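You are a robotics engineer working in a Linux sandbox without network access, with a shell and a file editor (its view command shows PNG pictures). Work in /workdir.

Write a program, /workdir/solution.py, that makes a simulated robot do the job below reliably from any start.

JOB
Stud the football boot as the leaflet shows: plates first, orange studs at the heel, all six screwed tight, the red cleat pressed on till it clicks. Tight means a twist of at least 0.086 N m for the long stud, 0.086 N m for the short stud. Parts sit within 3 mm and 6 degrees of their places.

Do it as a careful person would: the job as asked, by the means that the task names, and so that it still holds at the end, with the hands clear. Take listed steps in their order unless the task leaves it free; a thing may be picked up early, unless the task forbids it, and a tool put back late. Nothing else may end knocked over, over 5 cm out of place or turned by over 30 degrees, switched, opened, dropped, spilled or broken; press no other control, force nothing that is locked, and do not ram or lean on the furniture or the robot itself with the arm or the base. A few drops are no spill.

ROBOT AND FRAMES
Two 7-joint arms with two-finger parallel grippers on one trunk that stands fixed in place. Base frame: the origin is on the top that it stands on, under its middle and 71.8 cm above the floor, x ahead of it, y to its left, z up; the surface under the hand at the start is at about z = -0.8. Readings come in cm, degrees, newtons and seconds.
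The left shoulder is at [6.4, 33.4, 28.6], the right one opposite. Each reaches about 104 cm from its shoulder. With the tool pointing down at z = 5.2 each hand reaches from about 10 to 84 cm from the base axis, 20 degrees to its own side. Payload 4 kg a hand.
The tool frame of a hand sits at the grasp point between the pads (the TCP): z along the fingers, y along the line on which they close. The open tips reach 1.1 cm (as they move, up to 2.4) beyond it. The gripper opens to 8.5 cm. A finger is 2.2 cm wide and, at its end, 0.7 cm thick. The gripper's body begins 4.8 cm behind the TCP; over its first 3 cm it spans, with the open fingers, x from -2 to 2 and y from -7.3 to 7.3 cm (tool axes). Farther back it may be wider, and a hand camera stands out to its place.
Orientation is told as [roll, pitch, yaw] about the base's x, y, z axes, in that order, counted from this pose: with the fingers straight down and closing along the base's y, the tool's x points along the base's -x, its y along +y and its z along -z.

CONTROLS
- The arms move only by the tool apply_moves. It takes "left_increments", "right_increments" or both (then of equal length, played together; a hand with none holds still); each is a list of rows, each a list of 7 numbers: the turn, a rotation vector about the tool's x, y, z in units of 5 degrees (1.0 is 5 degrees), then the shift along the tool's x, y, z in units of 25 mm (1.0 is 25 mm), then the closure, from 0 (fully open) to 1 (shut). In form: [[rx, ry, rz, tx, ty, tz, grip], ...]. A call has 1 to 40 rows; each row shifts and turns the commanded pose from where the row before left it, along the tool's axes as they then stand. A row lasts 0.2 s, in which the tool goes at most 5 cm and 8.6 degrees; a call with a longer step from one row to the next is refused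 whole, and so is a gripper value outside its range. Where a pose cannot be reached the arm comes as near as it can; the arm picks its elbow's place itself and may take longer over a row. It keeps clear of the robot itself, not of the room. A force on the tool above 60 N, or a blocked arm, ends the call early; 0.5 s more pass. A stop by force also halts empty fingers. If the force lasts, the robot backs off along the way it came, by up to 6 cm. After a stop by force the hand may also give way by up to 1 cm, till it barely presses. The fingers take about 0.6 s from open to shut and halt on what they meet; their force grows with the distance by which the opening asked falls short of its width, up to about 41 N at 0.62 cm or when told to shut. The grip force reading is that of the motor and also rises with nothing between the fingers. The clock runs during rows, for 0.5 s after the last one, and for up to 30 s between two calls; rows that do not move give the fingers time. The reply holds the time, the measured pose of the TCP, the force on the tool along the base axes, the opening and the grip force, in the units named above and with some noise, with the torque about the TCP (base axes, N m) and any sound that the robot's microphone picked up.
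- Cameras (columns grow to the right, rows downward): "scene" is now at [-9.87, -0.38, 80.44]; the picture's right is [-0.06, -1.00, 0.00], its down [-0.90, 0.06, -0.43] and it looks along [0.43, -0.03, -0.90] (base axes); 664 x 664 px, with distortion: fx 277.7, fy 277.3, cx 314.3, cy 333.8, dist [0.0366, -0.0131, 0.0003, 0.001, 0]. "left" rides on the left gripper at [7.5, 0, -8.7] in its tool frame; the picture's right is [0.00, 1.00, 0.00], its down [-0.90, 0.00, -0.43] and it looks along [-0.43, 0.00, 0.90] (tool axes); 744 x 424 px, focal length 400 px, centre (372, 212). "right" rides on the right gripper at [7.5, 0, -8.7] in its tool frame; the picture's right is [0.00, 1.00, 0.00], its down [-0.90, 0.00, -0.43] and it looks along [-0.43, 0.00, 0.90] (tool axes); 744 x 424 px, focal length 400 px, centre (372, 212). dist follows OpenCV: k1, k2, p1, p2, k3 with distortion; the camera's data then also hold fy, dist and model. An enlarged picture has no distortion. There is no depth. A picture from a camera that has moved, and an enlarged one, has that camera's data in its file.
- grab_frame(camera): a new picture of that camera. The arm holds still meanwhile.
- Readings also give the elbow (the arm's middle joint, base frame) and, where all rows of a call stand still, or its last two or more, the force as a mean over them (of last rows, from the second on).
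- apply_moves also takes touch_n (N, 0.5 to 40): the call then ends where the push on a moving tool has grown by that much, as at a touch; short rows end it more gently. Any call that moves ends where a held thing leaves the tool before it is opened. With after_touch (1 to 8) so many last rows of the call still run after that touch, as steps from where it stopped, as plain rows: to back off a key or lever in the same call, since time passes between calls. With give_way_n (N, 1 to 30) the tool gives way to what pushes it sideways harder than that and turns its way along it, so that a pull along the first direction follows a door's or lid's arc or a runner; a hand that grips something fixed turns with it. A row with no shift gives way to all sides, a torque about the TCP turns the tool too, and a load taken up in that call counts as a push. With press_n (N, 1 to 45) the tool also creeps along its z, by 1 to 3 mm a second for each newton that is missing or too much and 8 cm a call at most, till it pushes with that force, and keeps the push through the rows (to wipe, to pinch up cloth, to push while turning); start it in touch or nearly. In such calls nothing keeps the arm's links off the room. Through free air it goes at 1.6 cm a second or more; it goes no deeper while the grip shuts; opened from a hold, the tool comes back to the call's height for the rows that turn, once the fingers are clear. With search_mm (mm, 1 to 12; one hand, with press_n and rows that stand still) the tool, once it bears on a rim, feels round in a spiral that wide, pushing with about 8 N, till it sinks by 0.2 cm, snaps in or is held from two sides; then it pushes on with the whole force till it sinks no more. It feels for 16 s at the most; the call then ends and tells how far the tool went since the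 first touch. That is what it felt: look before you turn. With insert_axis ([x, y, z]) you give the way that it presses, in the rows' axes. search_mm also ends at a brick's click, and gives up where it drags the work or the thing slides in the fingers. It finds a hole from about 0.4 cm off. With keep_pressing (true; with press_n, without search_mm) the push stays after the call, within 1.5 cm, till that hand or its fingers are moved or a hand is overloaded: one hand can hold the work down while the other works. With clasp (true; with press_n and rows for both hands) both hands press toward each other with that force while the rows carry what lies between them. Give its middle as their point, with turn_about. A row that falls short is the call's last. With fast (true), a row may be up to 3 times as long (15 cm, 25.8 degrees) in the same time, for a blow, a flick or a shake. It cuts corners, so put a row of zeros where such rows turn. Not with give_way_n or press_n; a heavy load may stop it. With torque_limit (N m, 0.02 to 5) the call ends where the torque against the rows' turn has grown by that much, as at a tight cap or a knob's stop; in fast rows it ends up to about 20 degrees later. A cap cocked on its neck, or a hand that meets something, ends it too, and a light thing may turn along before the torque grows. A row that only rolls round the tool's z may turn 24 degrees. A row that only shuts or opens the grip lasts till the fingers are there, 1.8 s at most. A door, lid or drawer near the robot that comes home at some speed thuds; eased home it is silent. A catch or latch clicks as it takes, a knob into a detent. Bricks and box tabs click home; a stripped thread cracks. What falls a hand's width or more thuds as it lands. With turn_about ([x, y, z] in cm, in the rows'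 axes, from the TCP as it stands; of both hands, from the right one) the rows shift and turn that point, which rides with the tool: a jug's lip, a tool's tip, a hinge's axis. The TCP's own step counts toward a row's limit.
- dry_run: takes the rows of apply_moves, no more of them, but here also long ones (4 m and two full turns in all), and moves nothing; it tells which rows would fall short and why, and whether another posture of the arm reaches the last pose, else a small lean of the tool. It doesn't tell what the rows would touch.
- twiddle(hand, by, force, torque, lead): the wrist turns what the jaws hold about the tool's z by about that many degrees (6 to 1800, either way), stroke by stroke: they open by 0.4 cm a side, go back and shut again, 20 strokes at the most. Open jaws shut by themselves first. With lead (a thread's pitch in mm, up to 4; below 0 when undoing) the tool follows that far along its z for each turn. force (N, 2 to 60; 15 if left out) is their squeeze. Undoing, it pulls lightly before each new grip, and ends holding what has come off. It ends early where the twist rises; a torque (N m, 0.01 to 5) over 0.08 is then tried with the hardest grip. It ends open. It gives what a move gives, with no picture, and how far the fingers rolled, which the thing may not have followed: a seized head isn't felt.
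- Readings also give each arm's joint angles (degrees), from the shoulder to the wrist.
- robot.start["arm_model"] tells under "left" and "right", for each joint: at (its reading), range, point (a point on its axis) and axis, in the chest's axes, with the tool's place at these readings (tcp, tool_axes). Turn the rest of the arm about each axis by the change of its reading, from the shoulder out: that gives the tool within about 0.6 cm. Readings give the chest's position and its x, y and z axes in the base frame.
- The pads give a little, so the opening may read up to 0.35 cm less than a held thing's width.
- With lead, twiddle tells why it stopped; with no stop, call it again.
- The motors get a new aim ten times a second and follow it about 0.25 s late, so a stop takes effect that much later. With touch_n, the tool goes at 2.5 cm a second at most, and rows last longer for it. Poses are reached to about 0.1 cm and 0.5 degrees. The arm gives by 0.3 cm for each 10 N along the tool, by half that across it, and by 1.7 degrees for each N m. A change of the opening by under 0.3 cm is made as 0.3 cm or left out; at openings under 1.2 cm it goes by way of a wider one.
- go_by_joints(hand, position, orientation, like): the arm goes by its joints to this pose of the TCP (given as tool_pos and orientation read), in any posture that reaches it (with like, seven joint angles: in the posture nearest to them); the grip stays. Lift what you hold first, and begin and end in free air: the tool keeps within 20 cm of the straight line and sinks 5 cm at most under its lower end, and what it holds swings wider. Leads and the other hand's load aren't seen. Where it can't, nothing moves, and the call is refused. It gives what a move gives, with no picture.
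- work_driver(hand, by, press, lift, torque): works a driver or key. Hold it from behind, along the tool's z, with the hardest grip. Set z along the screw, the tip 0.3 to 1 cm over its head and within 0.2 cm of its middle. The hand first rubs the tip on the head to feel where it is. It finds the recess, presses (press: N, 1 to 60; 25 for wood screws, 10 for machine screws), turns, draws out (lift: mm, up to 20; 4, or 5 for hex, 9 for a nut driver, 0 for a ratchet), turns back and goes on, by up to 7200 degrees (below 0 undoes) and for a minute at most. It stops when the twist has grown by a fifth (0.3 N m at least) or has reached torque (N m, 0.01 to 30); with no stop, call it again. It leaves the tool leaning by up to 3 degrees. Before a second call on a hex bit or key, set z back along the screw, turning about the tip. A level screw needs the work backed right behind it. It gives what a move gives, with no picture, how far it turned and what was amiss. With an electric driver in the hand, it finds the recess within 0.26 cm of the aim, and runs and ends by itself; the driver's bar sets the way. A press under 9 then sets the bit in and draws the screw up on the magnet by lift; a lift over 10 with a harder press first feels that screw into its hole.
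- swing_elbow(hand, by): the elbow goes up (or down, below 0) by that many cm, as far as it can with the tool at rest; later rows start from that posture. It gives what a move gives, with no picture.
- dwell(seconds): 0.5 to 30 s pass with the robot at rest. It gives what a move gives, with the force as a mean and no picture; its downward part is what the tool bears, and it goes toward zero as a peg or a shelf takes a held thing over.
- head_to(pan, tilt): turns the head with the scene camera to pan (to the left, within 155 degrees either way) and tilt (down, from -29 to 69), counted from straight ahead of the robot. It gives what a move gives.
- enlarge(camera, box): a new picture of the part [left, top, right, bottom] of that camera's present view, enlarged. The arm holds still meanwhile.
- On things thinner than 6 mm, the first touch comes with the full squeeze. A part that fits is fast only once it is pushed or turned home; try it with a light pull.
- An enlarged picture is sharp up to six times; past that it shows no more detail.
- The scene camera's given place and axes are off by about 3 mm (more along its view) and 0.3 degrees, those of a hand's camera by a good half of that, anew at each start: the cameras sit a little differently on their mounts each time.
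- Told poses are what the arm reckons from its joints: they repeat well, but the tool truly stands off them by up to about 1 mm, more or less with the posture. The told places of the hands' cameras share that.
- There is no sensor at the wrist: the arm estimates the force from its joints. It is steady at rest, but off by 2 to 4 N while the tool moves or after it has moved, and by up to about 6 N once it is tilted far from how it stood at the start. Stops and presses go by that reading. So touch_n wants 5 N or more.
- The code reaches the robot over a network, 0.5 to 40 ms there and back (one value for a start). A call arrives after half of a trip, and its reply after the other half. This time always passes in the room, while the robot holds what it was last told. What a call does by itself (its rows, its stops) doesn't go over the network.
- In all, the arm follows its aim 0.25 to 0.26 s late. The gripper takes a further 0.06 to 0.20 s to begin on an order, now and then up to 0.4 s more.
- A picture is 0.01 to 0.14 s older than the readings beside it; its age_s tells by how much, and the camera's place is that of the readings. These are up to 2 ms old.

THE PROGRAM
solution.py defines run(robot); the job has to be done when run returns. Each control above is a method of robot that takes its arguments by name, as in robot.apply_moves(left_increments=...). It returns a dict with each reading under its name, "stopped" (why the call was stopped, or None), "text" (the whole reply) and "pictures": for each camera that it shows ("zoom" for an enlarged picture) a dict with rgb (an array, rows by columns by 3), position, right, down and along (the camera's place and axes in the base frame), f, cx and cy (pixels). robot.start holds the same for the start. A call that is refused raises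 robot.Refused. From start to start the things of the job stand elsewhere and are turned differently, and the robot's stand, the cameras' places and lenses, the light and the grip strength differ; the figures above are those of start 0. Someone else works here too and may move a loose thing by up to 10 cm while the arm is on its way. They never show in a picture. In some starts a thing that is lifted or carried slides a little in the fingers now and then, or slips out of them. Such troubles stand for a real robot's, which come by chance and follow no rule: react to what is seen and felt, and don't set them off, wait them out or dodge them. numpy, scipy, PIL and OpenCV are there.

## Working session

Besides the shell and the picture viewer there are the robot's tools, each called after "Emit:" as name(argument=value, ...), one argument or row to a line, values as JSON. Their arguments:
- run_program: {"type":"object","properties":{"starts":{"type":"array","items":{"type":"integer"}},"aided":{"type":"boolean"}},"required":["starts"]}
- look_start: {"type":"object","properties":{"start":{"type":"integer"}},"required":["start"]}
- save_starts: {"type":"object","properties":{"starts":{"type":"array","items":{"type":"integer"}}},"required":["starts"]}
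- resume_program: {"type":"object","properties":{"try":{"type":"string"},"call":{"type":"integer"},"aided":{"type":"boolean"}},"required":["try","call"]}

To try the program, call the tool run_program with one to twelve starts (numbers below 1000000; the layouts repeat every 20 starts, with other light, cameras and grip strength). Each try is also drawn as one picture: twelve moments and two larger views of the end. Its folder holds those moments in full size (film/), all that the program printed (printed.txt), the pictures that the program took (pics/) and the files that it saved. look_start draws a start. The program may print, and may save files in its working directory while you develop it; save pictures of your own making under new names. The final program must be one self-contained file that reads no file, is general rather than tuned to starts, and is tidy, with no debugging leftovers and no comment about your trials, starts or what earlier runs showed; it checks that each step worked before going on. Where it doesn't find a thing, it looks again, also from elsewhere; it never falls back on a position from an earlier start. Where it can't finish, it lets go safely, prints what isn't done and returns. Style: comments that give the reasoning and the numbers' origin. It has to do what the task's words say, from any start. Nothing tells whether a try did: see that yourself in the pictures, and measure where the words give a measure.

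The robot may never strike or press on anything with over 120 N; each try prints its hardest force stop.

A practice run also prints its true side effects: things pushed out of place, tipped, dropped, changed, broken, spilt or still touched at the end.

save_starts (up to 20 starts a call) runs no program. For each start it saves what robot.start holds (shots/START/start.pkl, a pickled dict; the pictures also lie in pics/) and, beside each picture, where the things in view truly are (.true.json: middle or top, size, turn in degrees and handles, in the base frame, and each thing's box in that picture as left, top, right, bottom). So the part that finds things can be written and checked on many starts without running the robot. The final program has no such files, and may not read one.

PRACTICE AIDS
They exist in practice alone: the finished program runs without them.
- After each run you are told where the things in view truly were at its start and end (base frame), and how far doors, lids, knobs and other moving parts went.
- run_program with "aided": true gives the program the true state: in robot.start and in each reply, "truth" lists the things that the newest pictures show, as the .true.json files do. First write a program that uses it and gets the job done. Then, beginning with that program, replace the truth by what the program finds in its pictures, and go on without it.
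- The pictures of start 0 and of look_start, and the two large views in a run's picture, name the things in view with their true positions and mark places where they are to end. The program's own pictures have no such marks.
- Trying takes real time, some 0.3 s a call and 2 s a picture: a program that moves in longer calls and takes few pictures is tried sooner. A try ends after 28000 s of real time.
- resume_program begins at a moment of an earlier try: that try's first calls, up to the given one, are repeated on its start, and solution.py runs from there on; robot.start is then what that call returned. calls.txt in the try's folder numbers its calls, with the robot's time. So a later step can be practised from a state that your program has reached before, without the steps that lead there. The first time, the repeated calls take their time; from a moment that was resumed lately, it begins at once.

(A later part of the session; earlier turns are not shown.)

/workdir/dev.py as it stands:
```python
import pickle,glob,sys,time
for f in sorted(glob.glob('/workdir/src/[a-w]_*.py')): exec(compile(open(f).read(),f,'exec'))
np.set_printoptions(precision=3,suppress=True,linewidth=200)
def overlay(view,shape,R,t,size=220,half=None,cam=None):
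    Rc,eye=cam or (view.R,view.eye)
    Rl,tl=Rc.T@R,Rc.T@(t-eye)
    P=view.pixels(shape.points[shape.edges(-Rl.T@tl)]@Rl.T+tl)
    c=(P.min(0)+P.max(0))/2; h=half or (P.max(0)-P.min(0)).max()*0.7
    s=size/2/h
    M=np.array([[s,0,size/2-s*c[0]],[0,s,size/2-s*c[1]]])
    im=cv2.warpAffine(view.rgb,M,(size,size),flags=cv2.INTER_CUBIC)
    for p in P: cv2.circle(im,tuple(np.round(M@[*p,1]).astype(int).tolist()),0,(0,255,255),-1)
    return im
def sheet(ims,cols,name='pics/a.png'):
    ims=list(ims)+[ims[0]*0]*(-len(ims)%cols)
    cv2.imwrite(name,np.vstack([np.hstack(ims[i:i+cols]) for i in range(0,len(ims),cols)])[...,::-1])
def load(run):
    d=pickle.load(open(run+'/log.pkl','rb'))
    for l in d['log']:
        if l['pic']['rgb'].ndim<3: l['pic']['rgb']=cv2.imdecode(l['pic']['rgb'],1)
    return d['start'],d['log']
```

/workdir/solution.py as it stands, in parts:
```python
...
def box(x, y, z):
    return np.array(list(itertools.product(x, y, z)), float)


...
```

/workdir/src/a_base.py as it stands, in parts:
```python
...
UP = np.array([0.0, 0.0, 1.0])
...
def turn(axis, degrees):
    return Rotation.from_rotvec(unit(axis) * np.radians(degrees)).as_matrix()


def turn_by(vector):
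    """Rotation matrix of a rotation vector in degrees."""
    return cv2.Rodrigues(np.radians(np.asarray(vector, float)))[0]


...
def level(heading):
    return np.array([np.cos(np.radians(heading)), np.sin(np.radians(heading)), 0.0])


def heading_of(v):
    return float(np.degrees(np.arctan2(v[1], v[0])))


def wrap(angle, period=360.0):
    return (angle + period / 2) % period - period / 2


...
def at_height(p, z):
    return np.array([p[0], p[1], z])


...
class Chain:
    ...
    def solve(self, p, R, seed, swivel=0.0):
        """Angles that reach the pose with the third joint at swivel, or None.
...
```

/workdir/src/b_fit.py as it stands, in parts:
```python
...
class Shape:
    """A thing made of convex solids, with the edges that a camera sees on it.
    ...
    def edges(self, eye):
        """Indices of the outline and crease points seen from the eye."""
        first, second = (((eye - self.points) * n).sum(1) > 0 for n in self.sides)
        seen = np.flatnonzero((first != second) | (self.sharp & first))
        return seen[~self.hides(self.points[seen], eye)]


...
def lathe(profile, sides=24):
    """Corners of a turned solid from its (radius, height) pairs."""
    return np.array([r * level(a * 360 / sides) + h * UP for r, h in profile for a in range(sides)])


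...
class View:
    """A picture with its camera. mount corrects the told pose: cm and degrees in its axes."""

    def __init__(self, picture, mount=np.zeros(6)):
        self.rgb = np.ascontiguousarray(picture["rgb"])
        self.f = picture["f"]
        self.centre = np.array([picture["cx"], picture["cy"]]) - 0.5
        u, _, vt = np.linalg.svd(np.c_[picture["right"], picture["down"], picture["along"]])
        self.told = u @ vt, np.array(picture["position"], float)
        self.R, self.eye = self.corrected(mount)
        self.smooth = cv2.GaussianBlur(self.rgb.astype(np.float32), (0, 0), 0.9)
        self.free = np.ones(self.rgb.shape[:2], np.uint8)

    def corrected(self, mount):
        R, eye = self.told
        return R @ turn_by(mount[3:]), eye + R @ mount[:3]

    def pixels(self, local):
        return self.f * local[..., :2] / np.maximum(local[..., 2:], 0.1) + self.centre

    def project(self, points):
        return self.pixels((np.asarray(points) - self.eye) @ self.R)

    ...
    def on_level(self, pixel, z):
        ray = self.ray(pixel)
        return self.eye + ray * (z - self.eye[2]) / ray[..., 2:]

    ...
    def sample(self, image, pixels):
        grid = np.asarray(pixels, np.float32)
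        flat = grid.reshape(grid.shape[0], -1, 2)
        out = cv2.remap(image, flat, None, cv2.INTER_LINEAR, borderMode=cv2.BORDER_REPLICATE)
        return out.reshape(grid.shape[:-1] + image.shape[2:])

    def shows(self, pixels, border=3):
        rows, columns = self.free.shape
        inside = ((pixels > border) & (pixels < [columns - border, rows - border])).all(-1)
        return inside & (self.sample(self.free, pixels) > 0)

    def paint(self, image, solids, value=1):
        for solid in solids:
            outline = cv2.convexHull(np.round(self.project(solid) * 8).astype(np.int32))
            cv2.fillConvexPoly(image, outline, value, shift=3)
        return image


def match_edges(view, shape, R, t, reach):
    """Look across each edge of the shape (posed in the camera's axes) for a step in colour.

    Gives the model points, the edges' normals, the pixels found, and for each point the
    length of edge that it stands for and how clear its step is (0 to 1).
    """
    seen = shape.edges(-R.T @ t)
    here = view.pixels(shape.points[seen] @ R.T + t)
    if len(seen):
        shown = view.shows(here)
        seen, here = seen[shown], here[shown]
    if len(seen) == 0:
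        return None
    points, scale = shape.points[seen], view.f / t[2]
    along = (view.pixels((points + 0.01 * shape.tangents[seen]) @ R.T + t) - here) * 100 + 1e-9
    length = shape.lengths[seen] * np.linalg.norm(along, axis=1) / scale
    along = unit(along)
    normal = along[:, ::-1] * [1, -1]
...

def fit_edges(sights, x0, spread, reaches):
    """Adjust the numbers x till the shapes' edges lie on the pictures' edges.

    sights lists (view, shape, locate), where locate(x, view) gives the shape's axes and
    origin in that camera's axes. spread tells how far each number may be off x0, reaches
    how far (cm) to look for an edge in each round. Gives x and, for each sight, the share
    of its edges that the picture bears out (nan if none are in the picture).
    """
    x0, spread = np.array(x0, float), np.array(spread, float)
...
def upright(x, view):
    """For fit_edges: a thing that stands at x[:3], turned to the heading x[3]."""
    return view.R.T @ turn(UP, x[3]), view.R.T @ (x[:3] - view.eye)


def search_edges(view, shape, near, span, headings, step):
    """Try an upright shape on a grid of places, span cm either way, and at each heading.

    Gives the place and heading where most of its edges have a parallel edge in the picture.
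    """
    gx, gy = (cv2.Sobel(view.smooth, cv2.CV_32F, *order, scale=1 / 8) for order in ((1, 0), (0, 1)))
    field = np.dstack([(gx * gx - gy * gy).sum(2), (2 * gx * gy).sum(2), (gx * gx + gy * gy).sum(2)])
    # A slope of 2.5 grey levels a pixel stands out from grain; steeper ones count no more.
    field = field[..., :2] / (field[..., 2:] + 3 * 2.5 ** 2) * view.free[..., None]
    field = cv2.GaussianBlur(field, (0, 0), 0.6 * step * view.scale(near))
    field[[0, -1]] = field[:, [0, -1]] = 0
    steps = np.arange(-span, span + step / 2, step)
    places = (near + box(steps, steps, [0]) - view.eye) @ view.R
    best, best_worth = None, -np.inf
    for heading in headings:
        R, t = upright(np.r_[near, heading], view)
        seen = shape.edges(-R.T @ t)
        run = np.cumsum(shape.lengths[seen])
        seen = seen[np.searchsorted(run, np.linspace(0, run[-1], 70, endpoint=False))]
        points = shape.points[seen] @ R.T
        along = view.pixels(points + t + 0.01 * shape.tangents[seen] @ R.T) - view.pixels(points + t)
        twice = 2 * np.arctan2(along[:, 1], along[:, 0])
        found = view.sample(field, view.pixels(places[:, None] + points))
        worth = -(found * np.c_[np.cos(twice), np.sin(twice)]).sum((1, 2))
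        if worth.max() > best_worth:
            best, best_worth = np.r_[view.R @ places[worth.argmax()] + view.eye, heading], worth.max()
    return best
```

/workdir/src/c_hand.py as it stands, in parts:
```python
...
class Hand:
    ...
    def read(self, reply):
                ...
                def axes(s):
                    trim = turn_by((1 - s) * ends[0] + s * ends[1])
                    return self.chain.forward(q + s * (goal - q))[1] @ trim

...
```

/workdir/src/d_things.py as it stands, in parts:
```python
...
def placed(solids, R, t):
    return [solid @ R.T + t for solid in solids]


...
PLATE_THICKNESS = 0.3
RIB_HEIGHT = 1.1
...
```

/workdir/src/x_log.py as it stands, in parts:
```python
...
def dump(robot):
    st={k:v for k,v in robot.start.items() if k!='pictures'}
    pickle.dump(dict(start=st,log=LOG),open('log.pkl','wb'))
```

```bash
cd /workdir && python - <<'EOF'
s=open('src/b_fit.py').read()
s=s.replace('''        seen = shape.edges(-R.T @ t)
        run = np.cumsum''','''        seen = shape.edges(-R.T @ t)
        shown = view.shows(view.pixels(shape.points[seen] @ R.T + t))
        seen = seen[shown] if shown.any() else seen
        run = np.cumsum''').replace("run[-1], 70,","run[-1], 90,")
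open('src/b_fit.py','w').write(s)
EOF
cat > t7.py <<'EOF'
exec(open('dev.py').read())
posts=np.array([(x,s*y,0) for x,y in((10,2.1),(4.4,2.7),(-7.6,1.95)) for s in(-1,1)])
FIT=Shape([POST+p for p in posts]+[PEG],spacing=.08)
def loc(x,v):
    R,e=v.corrected(x[4:]);return R.T@turn(UP,x[3]),R.T@(x[:3]-e)
out={};ims=[]
for r in('5','11','14','18','19'):
    s,L=load('runs/013_start'+r); T={t['name']:t for l in L for t in l['truth'] or []}
    V=[View(l['pic']) for l in L if l['tag']=='boot'];b=T['football boot'];z=b['foot_top_z'][1]-1.1+.03
    X=[];t0=time.time()
    for v in V:
        if v.f<500:
            x=search_edges(v,SOLE,at_height(b['centre'],z),12,b['yaw']+np.arange(-21,22,3),.5)
            x,s0=fit_edges([(v,SOLE,upright)],x,[1,1,1e-4,3],[.6,.4,.3])
        x=search_edges(v,FIT,x[:3],.6,x[3]+np.arange(-1.5,1.6,.5),.08)
        x,sh=fit_edges([(v,FIT,upright)],x,[1,1,1e-4,3],[.15,.1,.07]);X.append(x);print(r,x,s0,sh)
    tops=posts+UP*.8
    def px(x,v): R,t=loc(x,v);return v.pixels(tops@R.T+t)
    x=least_squares(lambda x:np.r_[np.ravel([px(x,v)-px(np.r_[y,np.zeros(6)],v) for v,y in zip(V,X) if v.f<500]),x[4:]/.2,(x[2]-z)*1e3],np.r_[X[1],np.zeros(6)]).x;print(x)
    x,sh=fit_edges([(v,FIT,loc) for v in V],x,[1,1,1e-4,3]+[.2]*6,[.1,.07,.05,.05]);print(x,sh,time.time()-t0)
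    out[r]=x
pickle.dump(out,open('pics/cal.pkl','wb'))
EOF
python t7.py
```

```text
5 [ 29.659   5.647  14.63  -99.165] [0.717] [0.455]
5 [ 29.675   5.679  14.63  -99.269] [0.751] [0.508]
5 [ 29.676   5.662  14.63  -99.417] [0.751] [0.738]
5 [ 29.769   5.47   14.63  -99.461] [0.731] [0.558]
5 [ 29.786   5.411  14.63  -99.616] [0.731] [0.743]
5 [ 30.016   5.535  14.63  -99.23 ] [0.697] [0.523]
5 [ 30.06   5.53  14.63 -99.67] [0.697] [0.745]
[ 29.843   5.611  14.63  -99.355   0.089  -0.137  -0.063   0.027  -0.056   0.044]
[ 29.866   5.635  14.63  -99.587   0.092  -0.124   0.133   0.189  -0.08    0.064] [0.347 0.598 0.852 0.639 0.797 0.554 0.854] 1.3359441757202148
11 [ 26.189   8.563  15.03  -96.935] [0.608] [0.592]
11 [ 26.161   8.535  15.03  -96.978] [0.654] [0.698]
11 [ 26.159   8.528  15.03  -96.955] [0.654] [0.872]
11 [ 25.959   8.336  15.03  -96.94 ] [0.729] [0.793]
11 [ 25.954   8.325  15.03  -96.937] [0.729] [0.869]
11 [ 26.18    8.163  15.03  -96.868] [0.702] [0.707]
11 [ 26.171   8.155  15.03  -96.858] [0.702] [0.892]
[ 26.166   8.35   15.03  -96.873   0.172  -0.032  -0.004  -0.064   0.059  -0.033]
[ 26.157   8.347  15.03  -96.858   0.152  -0.039   0.029  -0.07    0.107  -0.001] [0.404 0.609 0.855 0.682 0.813 0.526 0.833] 1.1154654026031494
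14 [ 28.451   6.375  14.83  -91.127] [0.641] [0.497]
14 [ 28.413   6.389  14.83  -91.176] [0.676] [0.668]
14 [ 28.396   6.385  14.83  -91.108] [0.676] [0.887]
14 [ 28.258   6.555  14.83  -90.991] [0.706] [0.705]
14 [ 28.254   6.56   14.83  -90.989] [0.706] [0.864]
14 [ 28.074   6.373  14.83  -91.162] [0.735] [0.465]
14 [ 28.085   6.41   14.83  -90.955] [0.735] [0.839]
[ 28.251   6.38   14.83  -91.116   0.015   0.121   0.076  -0.095  -0.031  -0.005]
[ 28.244   6.396  14.83  -91.023   0.024   0.097   0.044  -0.109  -0.094  -0.033] [0.295 0.512 0.873 0.56  0.815 0.46  0.814] 1.1176819801330566
18 [ 26.115   8.17   14.63  -89.731] [0.607] [0.424]
18 [ 26.205   8.117  14.63  -89.681] [0.738] [0.518]
18 [ 26.21    8.126  14.63  -89.765] [0.738] [0.804]
18 [ 26.415   8.115  14.63  -89.731] [0.719] [0.635]
18 [ 26.414   8.081  14.63  -89.774] [0.719] [0.813]
18 [ 26.467   8.242  14.63  -89.513] [0.648] [0.572]
18 [ 26.484   8.231  14.63  -89.784] [0.648] [0.788]
[ 26.332   8.205  14.63  -89.67   -0.11   -0.042  -0.046   0.2     0.111   0.017]
[ 26.348   8.217  14.63  -89.746  -0.061  -0.101   0.098   0.094  -0.006  -0.063] [0.23  0.639 0.898 0.645 0.85  0.504 0.861] 1.150484323501587
19 [ 25.338   7.13   14.93  -88.498] [0.646] [0.589]
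19 [ 25.437   7.133  14.93  -88.428] [0.654] [0.691]
19 [ 25.447   7.136  14.93  -88.511] [0.654] [0.925]
19 [ 25.287   7.429  14.93  -88.383] [0.724] [0.709]
19 [ 25.284   7.457  14.93  -88.439] [0.724] [0.855]
19 [ 25.009   7.275  14.93  -88.54 ] [0.746] [0.599]
19 [ 24.992   7.303  14.93  -88.34 ] [0.746] [0.843]
[ 25.211   7.21   14.93  -88.458  -0.059   0.25    0.088   0.174  -0.037  -0.005]
[ 25.215   7.206  14.93  -88.369  -0.034   0.174   0.019  -0.088  -0.119  -0.073] [0.207 0.682 0.9   0.678 0.855 0.5   0.869] 1.0809047222137451
```

```bash
cd /workdir && cat > t8.py <<'EOF'
exec(open('dev.py').read())
cal=pickle.load(open('pics/cal.pkl','rb'))
H=np.zeros((2,500,500),np.float32)
for r,x in cal.items():
    s,L=load('runs/013_start'+r)
    pts=box(np.arange(-9,12,1.),[-1,0,1],[0])@turn(UP,x[3]).T+x[:3]
    W=[]
    for l in L:
        if l['tag'] in('boot','scene'):
            v=View(l['pic'],x[4:]*(l['cam']=='right'));p=v.project(pts);p=p[v.shows(p)]
            if len(p): W.append(np.median(v.sample(v.smooth,p),0))
    print(r,np.round(W).astype(int).tolist())
    for l in L:
        if l['cam']=='left' or l['tag'] in('boot','survey'):continue
        w=W[0] if l['cam']=='scene' else W[-4]
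        if l['cam']=='scene' and l is not L[2] and l is not L[3]: continue
        v=View(l['pic']);im=v.smooth if l['cam']=='scene' else v.smooth[120:300,280:460]
        c=np.log(im/(w/w.mean())+8);u=c[...,0]-c[...,1];vv=c[...,1]-c[...,2]
        H[int(l['cam']=='scene')]+=np.histogram2d(-vv.ravel(),u.ravel(),500,[[-2,1],[-1,2]])[0]
ims=[]
for h in H:
    im=cv2.cvtColor(np.clip(np.log1p(h)*50,0,255).astype(np.uint8),cv2.COLOR_GRAY2RGB)
    for k in range(7): im[min(499,int(k*500/6)),:,0]=160; im[:,min(499,int(k*500/6)),0]=160
    ims.append(im)
sheet(ims,2)
EOF
python t8.py
```

```text
5 [[172, 165, 155], [168, 162, 151], [171, 163, 152], [173, 167, 157], [207, 194, 176], [206, 192, 174], [214, 199, 180], [198, 184, 166], [202, 188, 169], [171, 160, 143], [161, 151, 136]]
11 [[190, 190, 182], [186, 186, 178], [188, 188, 180], [191, 191, 183], [203, 206, 200], [221, 225, 220], [212, 215, 210], [233, 237, 231], [204, 207, 201], [195, 198, 190], [170, 172, 164]]
14 [[185, 190, 182], [180, 186, 177], [183, 188, 179], [186, 192, 183], [188, 186, 176], [182, 180, 169], [184, 181, 171], [176, 173, 163], [173, 170, 159], [164, 161, 150], [126, 125, 116]]
18 [[184, 182, 175], [182, 180, 173], [182, 180, 172], [185, 183, 175], [189, 187, 182], [201, 200, 195], [213, 211, 206], [206, 204, 199], [209, 206, 201], [200, 198, 191], [177, 173, 166]]
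19 [[197, 195, 186], [193, 191, 182], [196, 193, 185], [199, 197, 189], [192, 194, 188], [208, 210, 206], [213, 215, 210], [213, 215, 209], [203, 205, 199], [189, 191, 185], [161, 160, 155]]
```

View /workdir/pics/a.png

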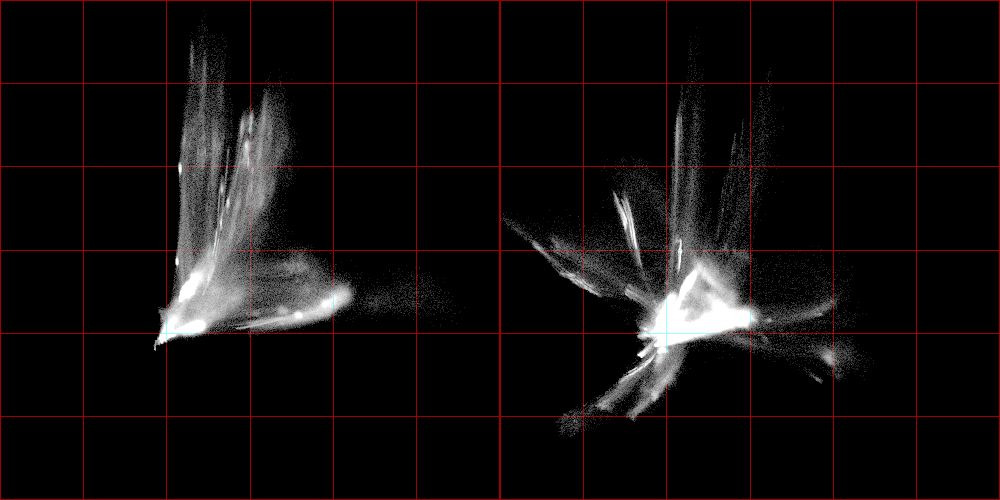

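```bash
cd /workdir && python - <<'EOF'
s=open('src/b_fit.py').read()
s=s.replace('''    """A picture with its camera. mount corrects the told pose: cm and degrees in its axes."""

    def __init__(self, picture, mount=np.zeros(6)):
        self.rgb = np.ascontiguousarray(picture["rgb"])
''','''    """A picture with its camera.

    mount corrects the told pose (cm and degrees in the camera's axes); white is the colour
    in which this camera shows a white thing.
    """

    def __init__(self, picture, mount=np.zeros(6), white=np.ones(3)):
        self.rgb, self.white = np.ascontiguousarray(picture["rgb"]), white
''')
s=s.replace('''    def paint(self, image, solids, value=1):
        for solid in solids:
            outline = cv2.convexHull(np.round(self.project(solid) * 8).astype(np.int32))
            cv2.fillConvexPoly(image, outline, value, shift=3)
        return image
''','''    def paint(self, image, solids, value=1, rim=0):
        """Fill the solids' outlines, widened by rim pixels."""
        for solid in solids:
            outline = cv2.convexHull(np.round(self.project(solid) * 8).astype(np.int32))
            cv2.fillConvexPoly(image, outline, value, shift=3)
            if rim >= 1:
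                cv2.polylines(image, [outline], True, value, int(2 * rim), shift=3)
        return image

    def coloured(self, colour):
        """Mask of the free pixels that pass colour(log red/green, log green/blue, grey level)."""
        red, green, blue = np.log(self.smooth * (self.white.mean() / self.white) + 8).transpose(2, 0, 1)
        return colour(red - green, green - blue, self.smooth.mean(2)) * self.free
''')
i=s.index('def search_edges')
s=s[:i]+'''def grid(near, span, step):
    """Level places around a point, span cm either way (or span[0] along x, span[1] along y)."""
    x, y = (np.arange(-half, half + step / 2, step) for half in np.broadcast_to(span, 2))
    return near[:3] + np.stack(np.meshgrid(x, y, [0]), -1).reshape(-1, 3)


def search_edges(view, shape, places, headings, step):
    """Try an upright shape at all the places, which lie step cm apart, and at each heading.

    Gives the place and heading where most of its edges have a parallel edge in the picture.
    """
    near = places.mean(0)
    gx, gy = (cv2.Sobel(view.smooth, cv2.CV_32F, *order, scale=1 / 8) for order in ((1, 0), (0, 1)))
    field = np.dstack([(gx * gx - gy * gy).sum(2), (2 * gx * gy).sum(2), (gx * gx + gy * gy).sum(2)])
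    # A slope of 2.5 grey levels a pixel stands out from grain; steeper ones count no more.
    field = field[..., :2] / (field[..., 2:] + 3 * 2.5 ** 2) * view.free[..., None]
    field = cv2.GaussianBlur(field, (0, 0), 0.6 * step * view.scale(near))
    field[[0, -1]] = field[:, [0, -1]] = 0
    local = ((places - view.eye) @ view.R).astype(np.float32)
    best, best_worth = None, -np.inf
    for heading in headings:
        R, t = upright(np.r_[near, heading], view)
        seen = shape.edges(-R.T @ t)
        shown = view.shows(view.pixels(shape.points[seen] @ R.T + t))
        if shown.any() and np.ptp(places, axis=0).max() < 5:
            seen = seen[shown]
        run = np.cumsum(shape.lengths[seen])
        seen = seen[np.searchsorted(run, np.linspace(0, run[-1], 90, endpoint=False))]
        points = shape.points[seen] @ R.T
        along = view.pixels(points + t + 0.01 * shape.tangents[seen] @ R.T) - view.pixels(points + t)
        twice = 2 * np.arctan2(along[:, 1], along[:, 0])
        found = view.sample(field, view.pixels(local[:, None] + points.astype(np.float32)))
        worth = -found.reshape(len(places), -1) @ np.c_[np.cos(twice), np.sin(twice)].ravel()
        if worth.max() > best_worth:
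            best, best_worth = np.r_[places[worth.argmax()], heading], worth.max()
    return best


def locate_upright(view, shape, places, headings, step):
    """Search as above, then fit. Gives place and heading, and the share of edges borne out."""
    x = search_edges(view, shape, places, headings, step)
    x, shares = fit_edges([(view, shape, upright)], x, [1, 1, FIXED, 4], np.array([1.5, 1, 0.7, 0.6]) * step)
    return x, np.nan_to_num(shares[0])


def meeting_point(views, pixels):
    """The point nearest to the rays through one pixel of each view."""
    across = [np.eye(3) - np.outer(ray, ray) for ray in map(View.ray, views, pixels)]
    return np.linalg.solve(sum(across), sum(a @ view.eye for a, view in zip(across, views)))
'''
s=s.replace('''def fit_edges(sights''','''FIXED = 1e-4    # the spread of a number that a fit is to leave alone


def fit_edges(sights''')
open('src/b_fit.py','w').write(s)
EOF
cat >> src/d_things.py <<'EOF'


class Kind:
    """A sort of part. Its frame has the origin under its middle, and the jaws close along y.

    The jaws find it `width` wide between the heights in `band`. colour picks its pixels, see
    View.coloured; the limits lie halfway between the parts' colours and those of wood and table.
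    """

    def __init__(self, name, colour, shape, width, band):
        self.name, self.colour, self.shape, self.width, self.band = name, colour, shape, width, band
        self.height = shape.corners[:, 2].max()
        self.radius = np.linalg.norm(shape.corners[:, :2], axis=1).max()


class Plate(Kind):
    """A plate with holes at y = +-half and a rib between them; it belongs at x on the sole."""

    def __init__(self, name, colour, x, half):
        self.x, self.half = x, half
        solids = [box([-1.3, 1.3], [-half - 1, half + 1], [0, PLATE_THICKNESS]),
                  box([-1.3, 1.3], [-0.37, 0.37], [PLATE_THICKNESS, RIB_HEIGHT])]
        holes = [(np.array([0, y, PLATE_THICKNESS]), 0.33, 1) for y in (-half, half)]
        super().__init__(name, colour, Shape(solids, holes), 0.8, (PLATE_THICKNESS, RIB_HEIGHT))


class Stud(Kind):
    """A coloured hexagon with rounded corners under a bare metal cone."""

    def __init__(self, name, colour, collar, height, d=(0.8, 0.88, 0.78, 0.55)):
        ring = [min(d[1], d[0] / np.cos(np.radians(wrap(a, 60)))) * level(a)
                for corner in range(30, 360, 60) for a in (corner - 8, corner, corner + 8)]
        solids = [np.vstack([ring, ring + collar * UP]), lathe([(d[2], collar), (d[3], height)])]
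        shape = Shape(solids, [(np.zeros(3), 0.3, -1)], spacing=0.1)
        super().__init__(name, colour, shape, 1.7, (0, collar))


GREEN = Plate("green plate", lambda u, v, grey: (u < -0.22) & (v > 0) & (v < -1.1 * u), 10.0, 2.1)
BLUE = Plate("blue plate", lambda u, v, grey: (u < -0.1) & (v < -0.15), 4.4, 2.7)
BLACK = Plate("black plate", lambda u, v, grey: (abs(u) < 0.09) & (abs(v) < 0.13) & (grey < 135), -7.6, 1.95)
CLEAT = Kind("red cleat", lambda u, v, grey: (u > 0.6) & (v > -0.03) & (v < 0.15 + 0.35 * u),
             Shape([lathe([(1.1, 0), (1.1, 0.9), (0.62, 1.6)], 32)], [(np.zeros(3), 0.45, -1)]), 2.16, (0, 0.9))
LONG = Stud("long stud", lambda u, v, grey: (v > 0.5) & (u > 0.2 + 0.14 * v) & (u < 0.45 + 0.3 * v), 1.2, 2.0)
SHORT = Stud("short stud", lambda u, v, grey: (v > 0.38 + u) & (u > 0) & (u < 0.17 + 0.15 * v), 0.8, 1.5)
EOF
cat > src/e_parts.py <<'EOF'


# ---------------------------------------------------------------- finding parts in pictures

class Part:
    """A part of some kind with its axes R and its origin t."""

    def __init__(self, kind, R, t):
        self.kind, self.R, self.t = kind, R, t
        self.middle = t + R[:, 2] * kind.height / 2
        self.tilt = float(np.degrees(np.arccos(np.clip(R[2, 2], -1, 1))))
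        self.solids = placed(kind.shape.solids, R, t)

    def moved(self, R, t):
        return Part(self.kind, R @ self.R, R @ self.t + t)

    def turned(self, rotation):
        """The part turned about its middle by a rotation in its own axes."""
        R = self.R @ rotation
        return Part(self.kind, R, self.middle - R[:, 2] * self.kind.height / 2)

    def shifted(self, by):
        return Part(self.kind, self.R, self.t + by)

    def mask(self, view):
        """Where the view should show the part's colour."""
        mask = np.zeros_like(view.free)
        if not isinstance(self.kind, Stud):
            return view.paint(mask, self.solids) & view.free
        view.paint(mask, self.solids[:1])
        if (view.eye - self.middle) @ self.R[:, 2] > 0:
            view.paint(mask, self.solids[1:], 0)
        return mask & view.free


def centroid(mask):
    moments = cv2.moments(mask, True)
    return np.array([moments["m10"], moments["m01"]]) / max(moments["m00"], 1)


def overlap(a, b):
    return cv2.countNonZero(a & b) / max(cv2.countNonZero(a | b), 1)


def patches(view, kind, z):
    """Masks of the patches that have the kind's colour and, lying at height z, fit its size."""
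    mask = view.coloured(kind.colour)
    scale = view.scale(view.on_level(np.array(mask.shape[::-1]) / 2, z))
    # A standing stud shows only a thin ring of colour, which may fall into pieces.
    _, labels = cv2.connectedComponents(cv2.dilate(mask, np.ones((int(0.3 * scale) + 1,) * 2, np.uint8)))
    labels *= mask
    areas = np.bincount(labels.ravel()) / scale ** 2
    for label, window in enumerate(ndimage.find_objects(labels), 1):
        length = max(side.stop - side.start for side in window) / scale
        if areas[label] > 0.12 * kind.radius ** 2 and length < 3.6 * kind.radius:
            yield (labels == label).astype(np.uint8)


def fit_part(views, guess, spread, reaches, axes=np.eye(3)):
    """Fit a part to the views. spread: three shifts along axes, three turns about its own axes.

    Gives the part and the least share of its edges that a view bears out.
    """
    def pose(x):
        R = guess.R @ turn_by(x[3:])
        return R, guess.middle + axes @ x[:3] - R[:, 2] * guess.kind.height / 2

    def locate(x, view):
        R, t = pose(x)
        return view.R.T @ R, view.R.T @ (t - view.eye)

    # A hexagon repeats after 60 degrees, so one of two starts is within 15 degrees of it.
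    fits = [fit_edges([(view, guess.kind.shape, locate) for view in views], [0] * 5 + [spin], spread, reaches)
            for spin in ((0, 30) if isinstance(guess.kind, Stud) else (0,))]
    x, shares = max(fits, key=lambda fit: np.nan_to_num(fit[1]).sum())
    return Part(guess.kind, *pose(x)), np.nan_to_num(shares).min()


def colour_share(view, part):
    """How much of what should have the part's colour does have it."""
    mask = part.mask(view)
    return cv2.countNonZero(mask & view.coloured(part.kind.colour)) / max(cv2.countNonZero(mask), 1)


def stray_edges(view, part):
    """Length (cm) of the clear edges on the part's coloured faces that its shape does not explain."""
    R, t = view.R.T @ part.R, view.R.T @ (part.t - view.eye)
    scale, shape = view.scale(part.t), part.kind.shape
    rest = part.mask(view)
    for pixel in view.pixels(shape.points[shape.edges(-R.T @ t)] @ R.T + t):
        cv2.circle(rest, np.round(pixel).astype(int).tolist(), int(0.16 * scale), 0, -1)
    return cv2.countNonZero(cv2.Canny(view.smooth.astype(np.uint8), 35, 70) & rest) / scale


def plate_places(view, kind, places):
    """Those of the places around which the view mostly shows the plate's colour."""
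    size = int(1.8 * view.scale(places.mean(0)))
    share = cv2.blur(view.coloured(kind.colour).astype(np.float32), (size, size))
    pixels = view.project(places)
    return places[view.shows(pixels) & (view.sample(share, pixels) > 0.5)]


def measure_plate(views, kind, near):
    """The plate near that point as two views show it, or None."""
    found = []
    for view in views:
        places = plate_places(view, kind, grid(near, 3.5, 0.15))
        if len(places) == 0:
            return None
        found.append(search_edges(view, kind.shape, places, range(-180, 0, 4), 0.15))
    t = meeting_point(views, [view.project(x[:3]) for view, x in zip(views, found)])
    part, _ = fit_part(views, Part(kind, turn(UP, found[0][3]), t), [1, 1, 1, 10, 10, 10], [0.4, 0.3, 0.2, 0.1])
    return finish(views, part)


def measure_round(views, kind, near):
    """The stud or cleat near that point as two views show it, however it lies, or None."""
    masks = [min(patches(view, kind, near[2]), default=None,
                 key=lambda mask: np.linalg.norm(centroid(mask) - view.project(near))) for view in views]
    if any(mask is None for mask in masks):
        return None
    seen = [centroid(mask) for mask in masks]
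    standing = Part(kind, np.eye(3), meeting_point(views, seen) - UP * kind.height / 2)
    guesses = []
    for tilt in range(0, 181, 15):
        for heading in np.linspace(0, 360, int(20 * np.sin(np.radians(tilt))) + 1, endpoint=False):
            part = standing.turned(turn(level(heading), tilt))
            pixels = [view.project(part.middle) + at - centroid(part.mask(view)) for view, at in zip(views, seen)]
            guesses.append(part.shifted(meeting_point(views, pixels) - part.middle))

    def match(part):
        return np.mean([overlap(part.mask(view), mask) for view, mask in zip(views, masks)])

    # The outlines alone leave some poses in doubt: fit standing, upside down and the best others.
    chosen = [guesses[0], guesses[-1]]
    for part in sorted(guesses, key=match, reverse=True):
        if len(chosen) < 7 and all(part.R[:, 2] @ other.R[:, 2] < 0.9 for other in chosen):
            chosen.append(part)
    fits = [fit_part(views, part, [0.5, 0.5, 0.5, 15, 15, 30], [0.25, 0.2, 0.15, 0.1, 0.07]) for part in chosen]

    def worth(fit):
        part, share = fit
        return share + match(part) - 0.05 * sum(stray_edges(view, part) for view in views)

    note([(round(p.tilt), round(s, 2), round(match(p), 2), round(worth((p, s)), 2)) for p, s in fits])  #DEV
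    return finish(views, max(fits, key=worth)[0])


def finish(views, part):
    """Fit finely, taking a nearly upright part to stand flat. None if the views show something else."""
    lean = 5.0
    if part.tilt < 8:
        part, lean = part.turned(part.R.T @ turn(UP, heading_of(part.R[:, 0]))), FIXED
    part, share = fit_part(views, part, [0.3, 0.3, 0.3, lean, lean, 20], [0.15, 0.1, 0.07, 0.07])
    note(part.kind.name, part.middle, part.tilt, share, [colour_share(view, part) for view in views])  #DEV
    return part if share > 0.2 and min(colour_share(view, part) for view in views) > 0.3 else None
EOF
cat >> dev.py <<'EOF'
def note(*a): print(*[round(float(x),3) if isinstance(x,(float,np.floating)) else str(x).replace('np.float64','') for x in a])
EOF
cat > t9.py <<'EOF'
exec(open('dev.py').read())
cal=pickle.load(open('pics/cal.pkl','rb'))
K={'long stud':LONG,'short stud':SHORT,'centre cleat':CLEAT,'black stud plate':BLACK,'blue stud plate':BLUE,'green stud plate':GREEN}
ims=[];res=[]
for r,x in cal.items():
    s,L=load('runs/013_start'+r)
    pts=box(np.arange(-9,12,1.),[-1,0,1],[0])@turn(UP,x[3]).T+x[:3]
    v=View(L[5]['pic'],x[4:]);w=np.median(v.sample(v.smooth,v.project(pts)),0)
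    P=[l for l in L if l['tag'] in K]
    for a,b in zip(P[::2],P[1::2]):
        k=K[a['tag']];rt=a['cam']=='right';V=[View(l['pic'],x[4:]*rt,w if rt else np.array([1.,.98,.94])) for l in(a,b)]
        near=meeting_point(V,[[372,212]]*2);t0=time.time()
        p=(measure_plate if isinstance(k,Plate) else measure_round)(V,k,near+[.5,.5,.3])
        T=min([t for t in s['truth'] if t['name']==a['tag']],key=lambda t:np.linalg.norm(t['centre']-near))
        print('   TRUE',r,T['centre'],T['tilt'],round(time.time()-t0,1),'' if p else 'NONE')
        if p and rt: ims+=[overlay(v,k.shape,p.R,p.t,150) for v in V]; res.append((a['tag'],p.R,p.t,[(l['pic'],x[4:],w) for l in(a,b)]))
sheet(ims,10);pickle.dump(res,open('pics/parts.pkl','wb'))
EOF
python t9.py | cut -c1-230
```

```text
[(2, (0.8), (0.84), (1.64)), (169, (0.5), (0.33), (0.44)), (35, (0.44), (0.41), (0.39)), (50, (0.32), (0.4), (0.19)), (36, (0.41), (0.42), (0.49)), (52, (0.35), (0.38), (0.28)), (61, (0.37), (0.38), (0.19))]
long stud [ 28.37  -27.753   1.215] 0.0 0.823 [0.9300202839756593, 0.8321770730095804]
   TRUE 5 [28.2, -27.8, 1.4] 0 0.6 
[(19, (0.35), (0.44), (0.62)), (168, (0.42), (0.67), (0.76)), (90, (0.86), (0.87), (1.63)), (83, (0.53), (0.73), (1.14)), (110, (0.46), (0.74), (0.8)), (90, (0.83), (0.88), (1.59)), (82, (0.8), (0.82), (1.52))]
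long stud [ 42.796 -19.33    0.368] 89.629 0.865 [0.9439088518843121, 0.8211009174311926]
   TRUE 5 [42.7, -19.4, 0.4] 90 0.6 
[(5, (0.83), (0.68), (1.51)), (165, (0.42), (0.26), (0.2)), (114, (0.42), (0.3), (0.38)), (49, (0.49), (0.3), (0.56)), (117, (0.39), (0.3), (0.29)), (127, (0.35), (0.3), (0.32)), (43, (0.44), (0.31), (0.5))]
short stud [ 22.797 -23.858   1.115] 0.0 0.756 [0.9406291537439079, 0.8224852071005917]
   TRUE 5 [22.7, -23.9, 1.1] 0 0.6 
[(4, (0.75), (0.91), (1.42)), (177, (0.81), (0.91), (1.68)), (47, (0.56), (0.9), (1.27)), (138, (0.43), (0.9), (1.09)), (41, (0.53), (0.89), (1.24)), (155, (0.46), (0.89), (1.19)), (132, (0.43), (0.89), (1.05))]
red cleat [ 40.276 -23.604   0.391] 177.488 0.807 [0.9082323443376514, 0.9236321876794357]
   TRUE 5 [40.1, -23.7, 1.2] 0 0.4 
black plate [33.851 23.02   1.29 ] 0.0 0.713 [0.8822207658458946, 0.8999854489013921]
   TRUE 5 [33.7, 23.1, 2.1] 0 0.3 
blue plate [39.458 30.666  1.299] 0.0 0.694 [0.9591928251121076, 0.9400520953037615]
   TRUE 5 [39.3, 30.7, 2.1] 0 0.4 
green plate [29.475 31.411  1.309] 0.0 0.772 [0.9097554492291334, 0.9263509849990963]
   TRUE 5 [29.3, 31.5, 2.1] 0 0.3 
[(9, (0.24), (0.39), (0.55)), (167, (0.28), (0.68), (0.72)), (90, (0.73), (0.81), (1.4)), (122, (0.19), (0.7), (0.45)), (94, (0.26), (0.71), (0.53)), (90, (0.71), (0.8), (1.4)), (140, (0.34), (0.69), (0.66))]
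long stud [ 19.43  -30.797   0.782] 89.78 0.726 [0.9417015341701535, 0.7394586632296078]
   TRUE 11 [19.4, -30.8, 0.8] 90 0.5 
[(7, (0.23), (0.44), (0.61)), (163, (0.44), (0.64), (0.75)), (90, (0.85), (0.78), (1.47)), (89, (0.6), (0.62), (1.06)), (130, (0.33), (0.64), (0.48)), (109, (0.42), (0.69), (0.89)), (92, (0.36), (0.65), (0.43))]
long stud [ 39.9   -10.51    0.784] 89.999 0.83 [0.8142314723667557, 0.8151857246904588]
   TRUE 11 [39.9, -10.5, 0.8] 90 0.5 
[(3, (0.82), (0.77), (1.59)), (169, (0.36), (0.29), (0.23)), (40, (0.46), (0.43), (0.52)), (122, (0.31), (0.35), (0.26)), (125, (0.4), (0.35), (0.38)), (59, (0.48), (0.36), (0.46)), (57, (0.37), (0.3), (0.36))]
short stud [ 22.194 -17.278   1.416] 0.0 0.8 [0.9153577661431065, 0.9025287356321839]
   TRUE 11 [22.2, -17.3, 1.5] 0 0.5 
[(4, (0.52), (0.79), (1.07)), (178, (0.53), (0.79), (1.22)), (57, (0.47), (0.81), (0.97)), (118, (0.4), (0.8), (0.88)), (39, (0.49), (0.81), (0.98)), (166, (0.44), (0.82), (1.03)), (142, (0.45), (0.8), (0.91))]
red cleat [ 33.111 -16.377   0.903] 177.859 0.562 [0.8117599351175994, 0.7841890790546048]
   TRUE 11 [33.2, -16.3, 1.6] 0 0.4 
black plate [29.363 26.59   2.468] 0.0 0.756 [0.8540060417512061, 0.8944462794318879]
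   TRUE 11 [29.4, 26.5, 2.5] 0 0.4 
blue plate [34.574 34.411  2.424] 0.0 0.76 [0.9294287780187998, 0.9364619035064593]
   TRUE 11 [34.6, 34.4, 2.5] 0 0.5 
green plate [24.549 34.668  2.398] 0.0 0.792 [0.88411704135919, 0.9039692128697364]
   TRUE 11 [24.6, 34.6, 2.5] 0 0.4 
[(2, (0.88), (0.81), (1.68)), (166, (0.42), (0.33), (0.43)), (26, (0.38), (0.53), (0.58)), (57, (0.24), (0.41), (0.17)), (67, (0.45), (0.39), (0.28)), (112, (0.34), (0.38), (0.19)), (112, (0.3), (0.4), (0.18))]
long stud [ 31.5   -33.321   0.784] 0.0 0.834 [0.9473321858864028, 0.7653390742734123]
   TRUE 14 [31.5, -33.2, 0.7] 0 0.6 
[(2, (0.84), (0.79), (1.64)), (162, (0.47), (0.34), (0.49)), (33, (0.39), (0.46), (0.47)), (70, (0.45), (0.38), (0.29)), (38, (0.36), (0.39), (0.43)), (109, (0.32), (0.39), (0.23)), (31, (0.28), (0.39), (0.37))]
long stud [ 37.38  -10.531   1.606] 0.0 0.85 [0.8942716857610474, 0.8094744121715076]
   TRUE 14 [37.3, -10.4, 1.5] 0 0.6 
[(5, (0.79), (0.71), (1.5)), (158, (0.37), (0.3), (0.33)), (51, (0.44), (0.42), (0.46)), (53, (0.54), (0.36), (0.57)), (125, (0.31), (0.34), (0.28)), (123, (0.35), (0.35), (0.32)), (126, (0.35), (0.33), (0.31))]
short stud [ 30.245 -20.55    1.348] 0.0 0.772 [0.9574964969640355, 0.8892362661902635]
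   TRUE 14 [30.2, -20.4, 1.3] 0 0.7 
[(21, (0.26), (0.13), (0.32)), (178, (0.47), (0.27), (0.47)), (37, (0.72), (0.67), (1.37)), (97, (0.36), (0.29), (0.28)), (96, (0.41), (0.28), (0.38)), (127, (0.43), (0.27), (0.36)), (120, (0.43), (0.28), (0.44))]
short stud [ 38.931 -30.093   0.949] 37.904 0.753 [0.9030662710187932, 0.9075221238938053]
   TRUE 14 [38.8, -29.9, 0.8] 35 0.6 
[(3, (0.75), (0.85), (1.36)), (178, (0.81), (0.85), (1.63)), (93, (0.37), (0.88), (1.15)), (39, (0.52), (0.85), (1.21)), (156, (0.44), (0.87), (1.17)), (52, (0.58), (0.85), (1.24)), (52, (0.41), (0.87), (1.17))]
red cleat [ 40.664 -25.649   0.659] 177.729 0.809 [0.8482142857142857, 0.8586114057273395]
   TRUE 14 [40.6, -25.6, 1.3] 0 0.5 
black plate [33.188 23.669  1.732] 0.0 0.625 [0.892223611690056, 0.9074719318621758]
   TRUE 14 [33.2, 23.8, 2.3] 0 0.3 
blue plate [37.873 31.891  1.611] 0.0 0.574 [0.9603139013452915, 0.9433320448395826]
   TRUE 14 [37.8, 32.0, 2.3] 0 0.4 
green plate [27.929 31.469  1.86 ] 0.0 0.583 [0.9130875738601287, 0.9249435155896972]
   TRUE 14 [27.8, 31.6, 2.3] 0 0.4 
   TRUE 18 [23.7, -27.5, 1.3] 0 0.0 NONE
[(2, (0.62), (0.73), (1.36)), (166, (0.4), (0.32), (0.37)), (37, (0.36), (0.43), (0.38)), (34, (0.36), (0.38), (0.44)), (57, (0.35), (0.39), (0.22)), (116, (0.27), (0.39), (0.15)), (113, (0.24), (0.38), (0.13))]
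long stud [ 34.18  -12.71    1.336] 0.0 0.677 [0.8645799011532125, 0.724339169241332]
   TRUE 18 [34.2, -12.6, 1.3] 0 0.6 
[(5, (0.79), (0.73), (1.53)), (158, (0.45), (0.29), (0.37)), (57, (0.43), (0.36), (0.45)), (126, (0.33), (0.31), (0.29)), (52, (0.53), (0.35), (0.54)), (126, (0.35), (0.32), (0.31)), (119, (0.33), (0.35), (0.29))]
short stud [ 21.813 -21.717   1.103] 0.0 0.73 [0.8746666666666667, 0.8267164876226063]
   TRUE 18 [21.9, -21.7, 1.1] 0 0.7 
[(14, (0.57), (0.91), (1.2)), (155, (0.49), (0.91), (1.18)), (34, (0.8), (0.92), (1.48)), (153, (0.68), (0.92), (1.51)), (148, (0.5), (0.92), (1.19)), (35, (0.55), (0.91), (1.22)), (49, (0.56), (0.91), (1.2))]
red cleat [ 38.347 -19.217   0.211] 151.265 0.635 [0.8920430471993899, 0.9689553787616741]
   TRUE 18 [38.8, -19.2, 0.8] 33 0.5 
black plate [29.355 25.624  1.823] 0.0 0.553 [0.8710483284883721, 0.9465008675534992]
   TRUE 18 [29.4, 25.6, 2.1] 0 0.4 
blue plate [34.616 33.434  1.851] 0.0 0.559 [0.9177449506982882, 0.9609599395313682]
   TRUE 18 [34.7, 33.4, 2.1] 0 0.4 
green plate [24.61  33.694  1.884] 0.0 0.647 [0.9271769177608846, 0.9306682203199929]
   TRUE 18 [24.7, 33.7, 2.1] 0 0.4 
   TRUE 19 [21.2, -28.7, 0.7] 90 0.0 NONE
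[(7, (0.24), (0.39), (0.5)), (168, (0.39), (0.63), (0.76)), (91, (0.84), (0.78), (1.37)), (91, (0.84), (0.78), (1.38)), (90, (0.54), (0.61), (0.9)), (85, (0.46), (0.68), (0.81)), (135, (0.34), (0.64), (0.58))]
long stud [ 39.709 -10.409   0.736] 90.657 0.821 [0.7546713267912354, 0.8504526462395543]
   TRUE 19 [39.8, -10.5, 0.7] 90 0.6 
[(4, (0.81), (0.77), (1.57)), (157, (0.41), (0.29), (0.31)), (48, (0.47), (0.43), (0.52)), (54, (0.55), (0.35), (0.53)), (117, (0.32), (0.36), (0.28)), (125, (0.3), (0.34), (0.26)), (125, (0.34), (0.33), (0.29))]
short stud [ 22.748 -23.374   1.515] 0.0 0.741 [0.9709677419354839, 0.8756152125279643]
   TRUE 19 [22.8, -23.5, 1.4] 0 0.6 
[(13, (0.32), (0.25), (0.57)), (178, (0.74), (0.76), (1.47)), (127, (0.42), (0.76), (0.87)), (127, (0.43), (0.76), (0.87)), (124, (0.36), (0.73), (0.82)), (167, (0.52), (0.73), (1.19)), (178, (0.71), (0.76), (1.44))]
short stud [ 36.743 -29.937   0.653] 177.867 0.738 [0.9880510918829831, 0.6461289014997973]
   TRUE 19 [36.8, -30.0, 0.6] 180 0.6 
[(11, (0.45), (0.85), (0.56)), (168, (0.48), (0.87), (0.94)), (82, (0.45), (0.87), (0.7)), (88, (0.43), (0.89), (0.66)), (37, (0.53), (0.87), (0.67)), (148, (0.46), (0.85), (0.7)), (106, (0.32), (0.85), (0.66))]
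red cleat [ 40.854 -15.809   0.523] 164.468 0.463 [0.9199417758369723, 0.849673749372595]
   TRUE 19 [41.0, -16.0, 0.8] 148 0.5 
black plate [29.338 25.234  1.865] 0.0 0.286 [0.8879453572087872, 0.788800076125226]
   TRUE 19 [29.1, 25.1, 2.4] 0 0.3 
blue plate [34.804 32.637  1.83 ] 0.0 0.368 [0.8623000592417062, 0.9458768698789747]
   TRUE 19 [34.6, 32.8, 2.4] 0 0.4 
green plate [24.785 33.239  1.82 ] 0.0 0.402 [0.8233337767726486, 0.9256662621904633]
   TRUE 19 [24.7, 33.4, 2.4] 0 0.3 
```

```bash
cd /workdir && cat > t10.py <<'EOF'
exec(open('dev.py').read())
cal=pickle.load(open('pics/cal.pkl','rb'))
ims=[]
for r,tag in(('19','centre cleat'),('18','centre cleat'),('11','centre cleat'),('18','long stud'),('19','long stud')):
    s,L=load('runs/013_start'+r);x=cal[r]
    pts=box(np.arange(-9,12,1.),[-1,0,1],[0])@turn(UP,x[3]).T+x[:3]
    v=View(L[5]['pic'],x[4:]);w=np.median(v.sample(v.smooth,v.project(pts)),0)
    for l in [l for l in L if l['tag']==tag][:2]:
        v=View(l['pic'],x[4:],w);im=v.rgb.copy()
        if 'stud' in tag or r=='11':
            m=v.coloured((LONG if 'stud' in tag else CLEAT).colour);im[m>0]=(0,255,255)
        h=200 if 'stud' in tag else 85
        ims.append(cv2.resize(im[212-h:212+h,372-h:372+h],(280,280),interpolation=cv2.INTER_CUBIC))
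sheet(ims,5)
EOF
python t10.py
```

```text
(no output)
```

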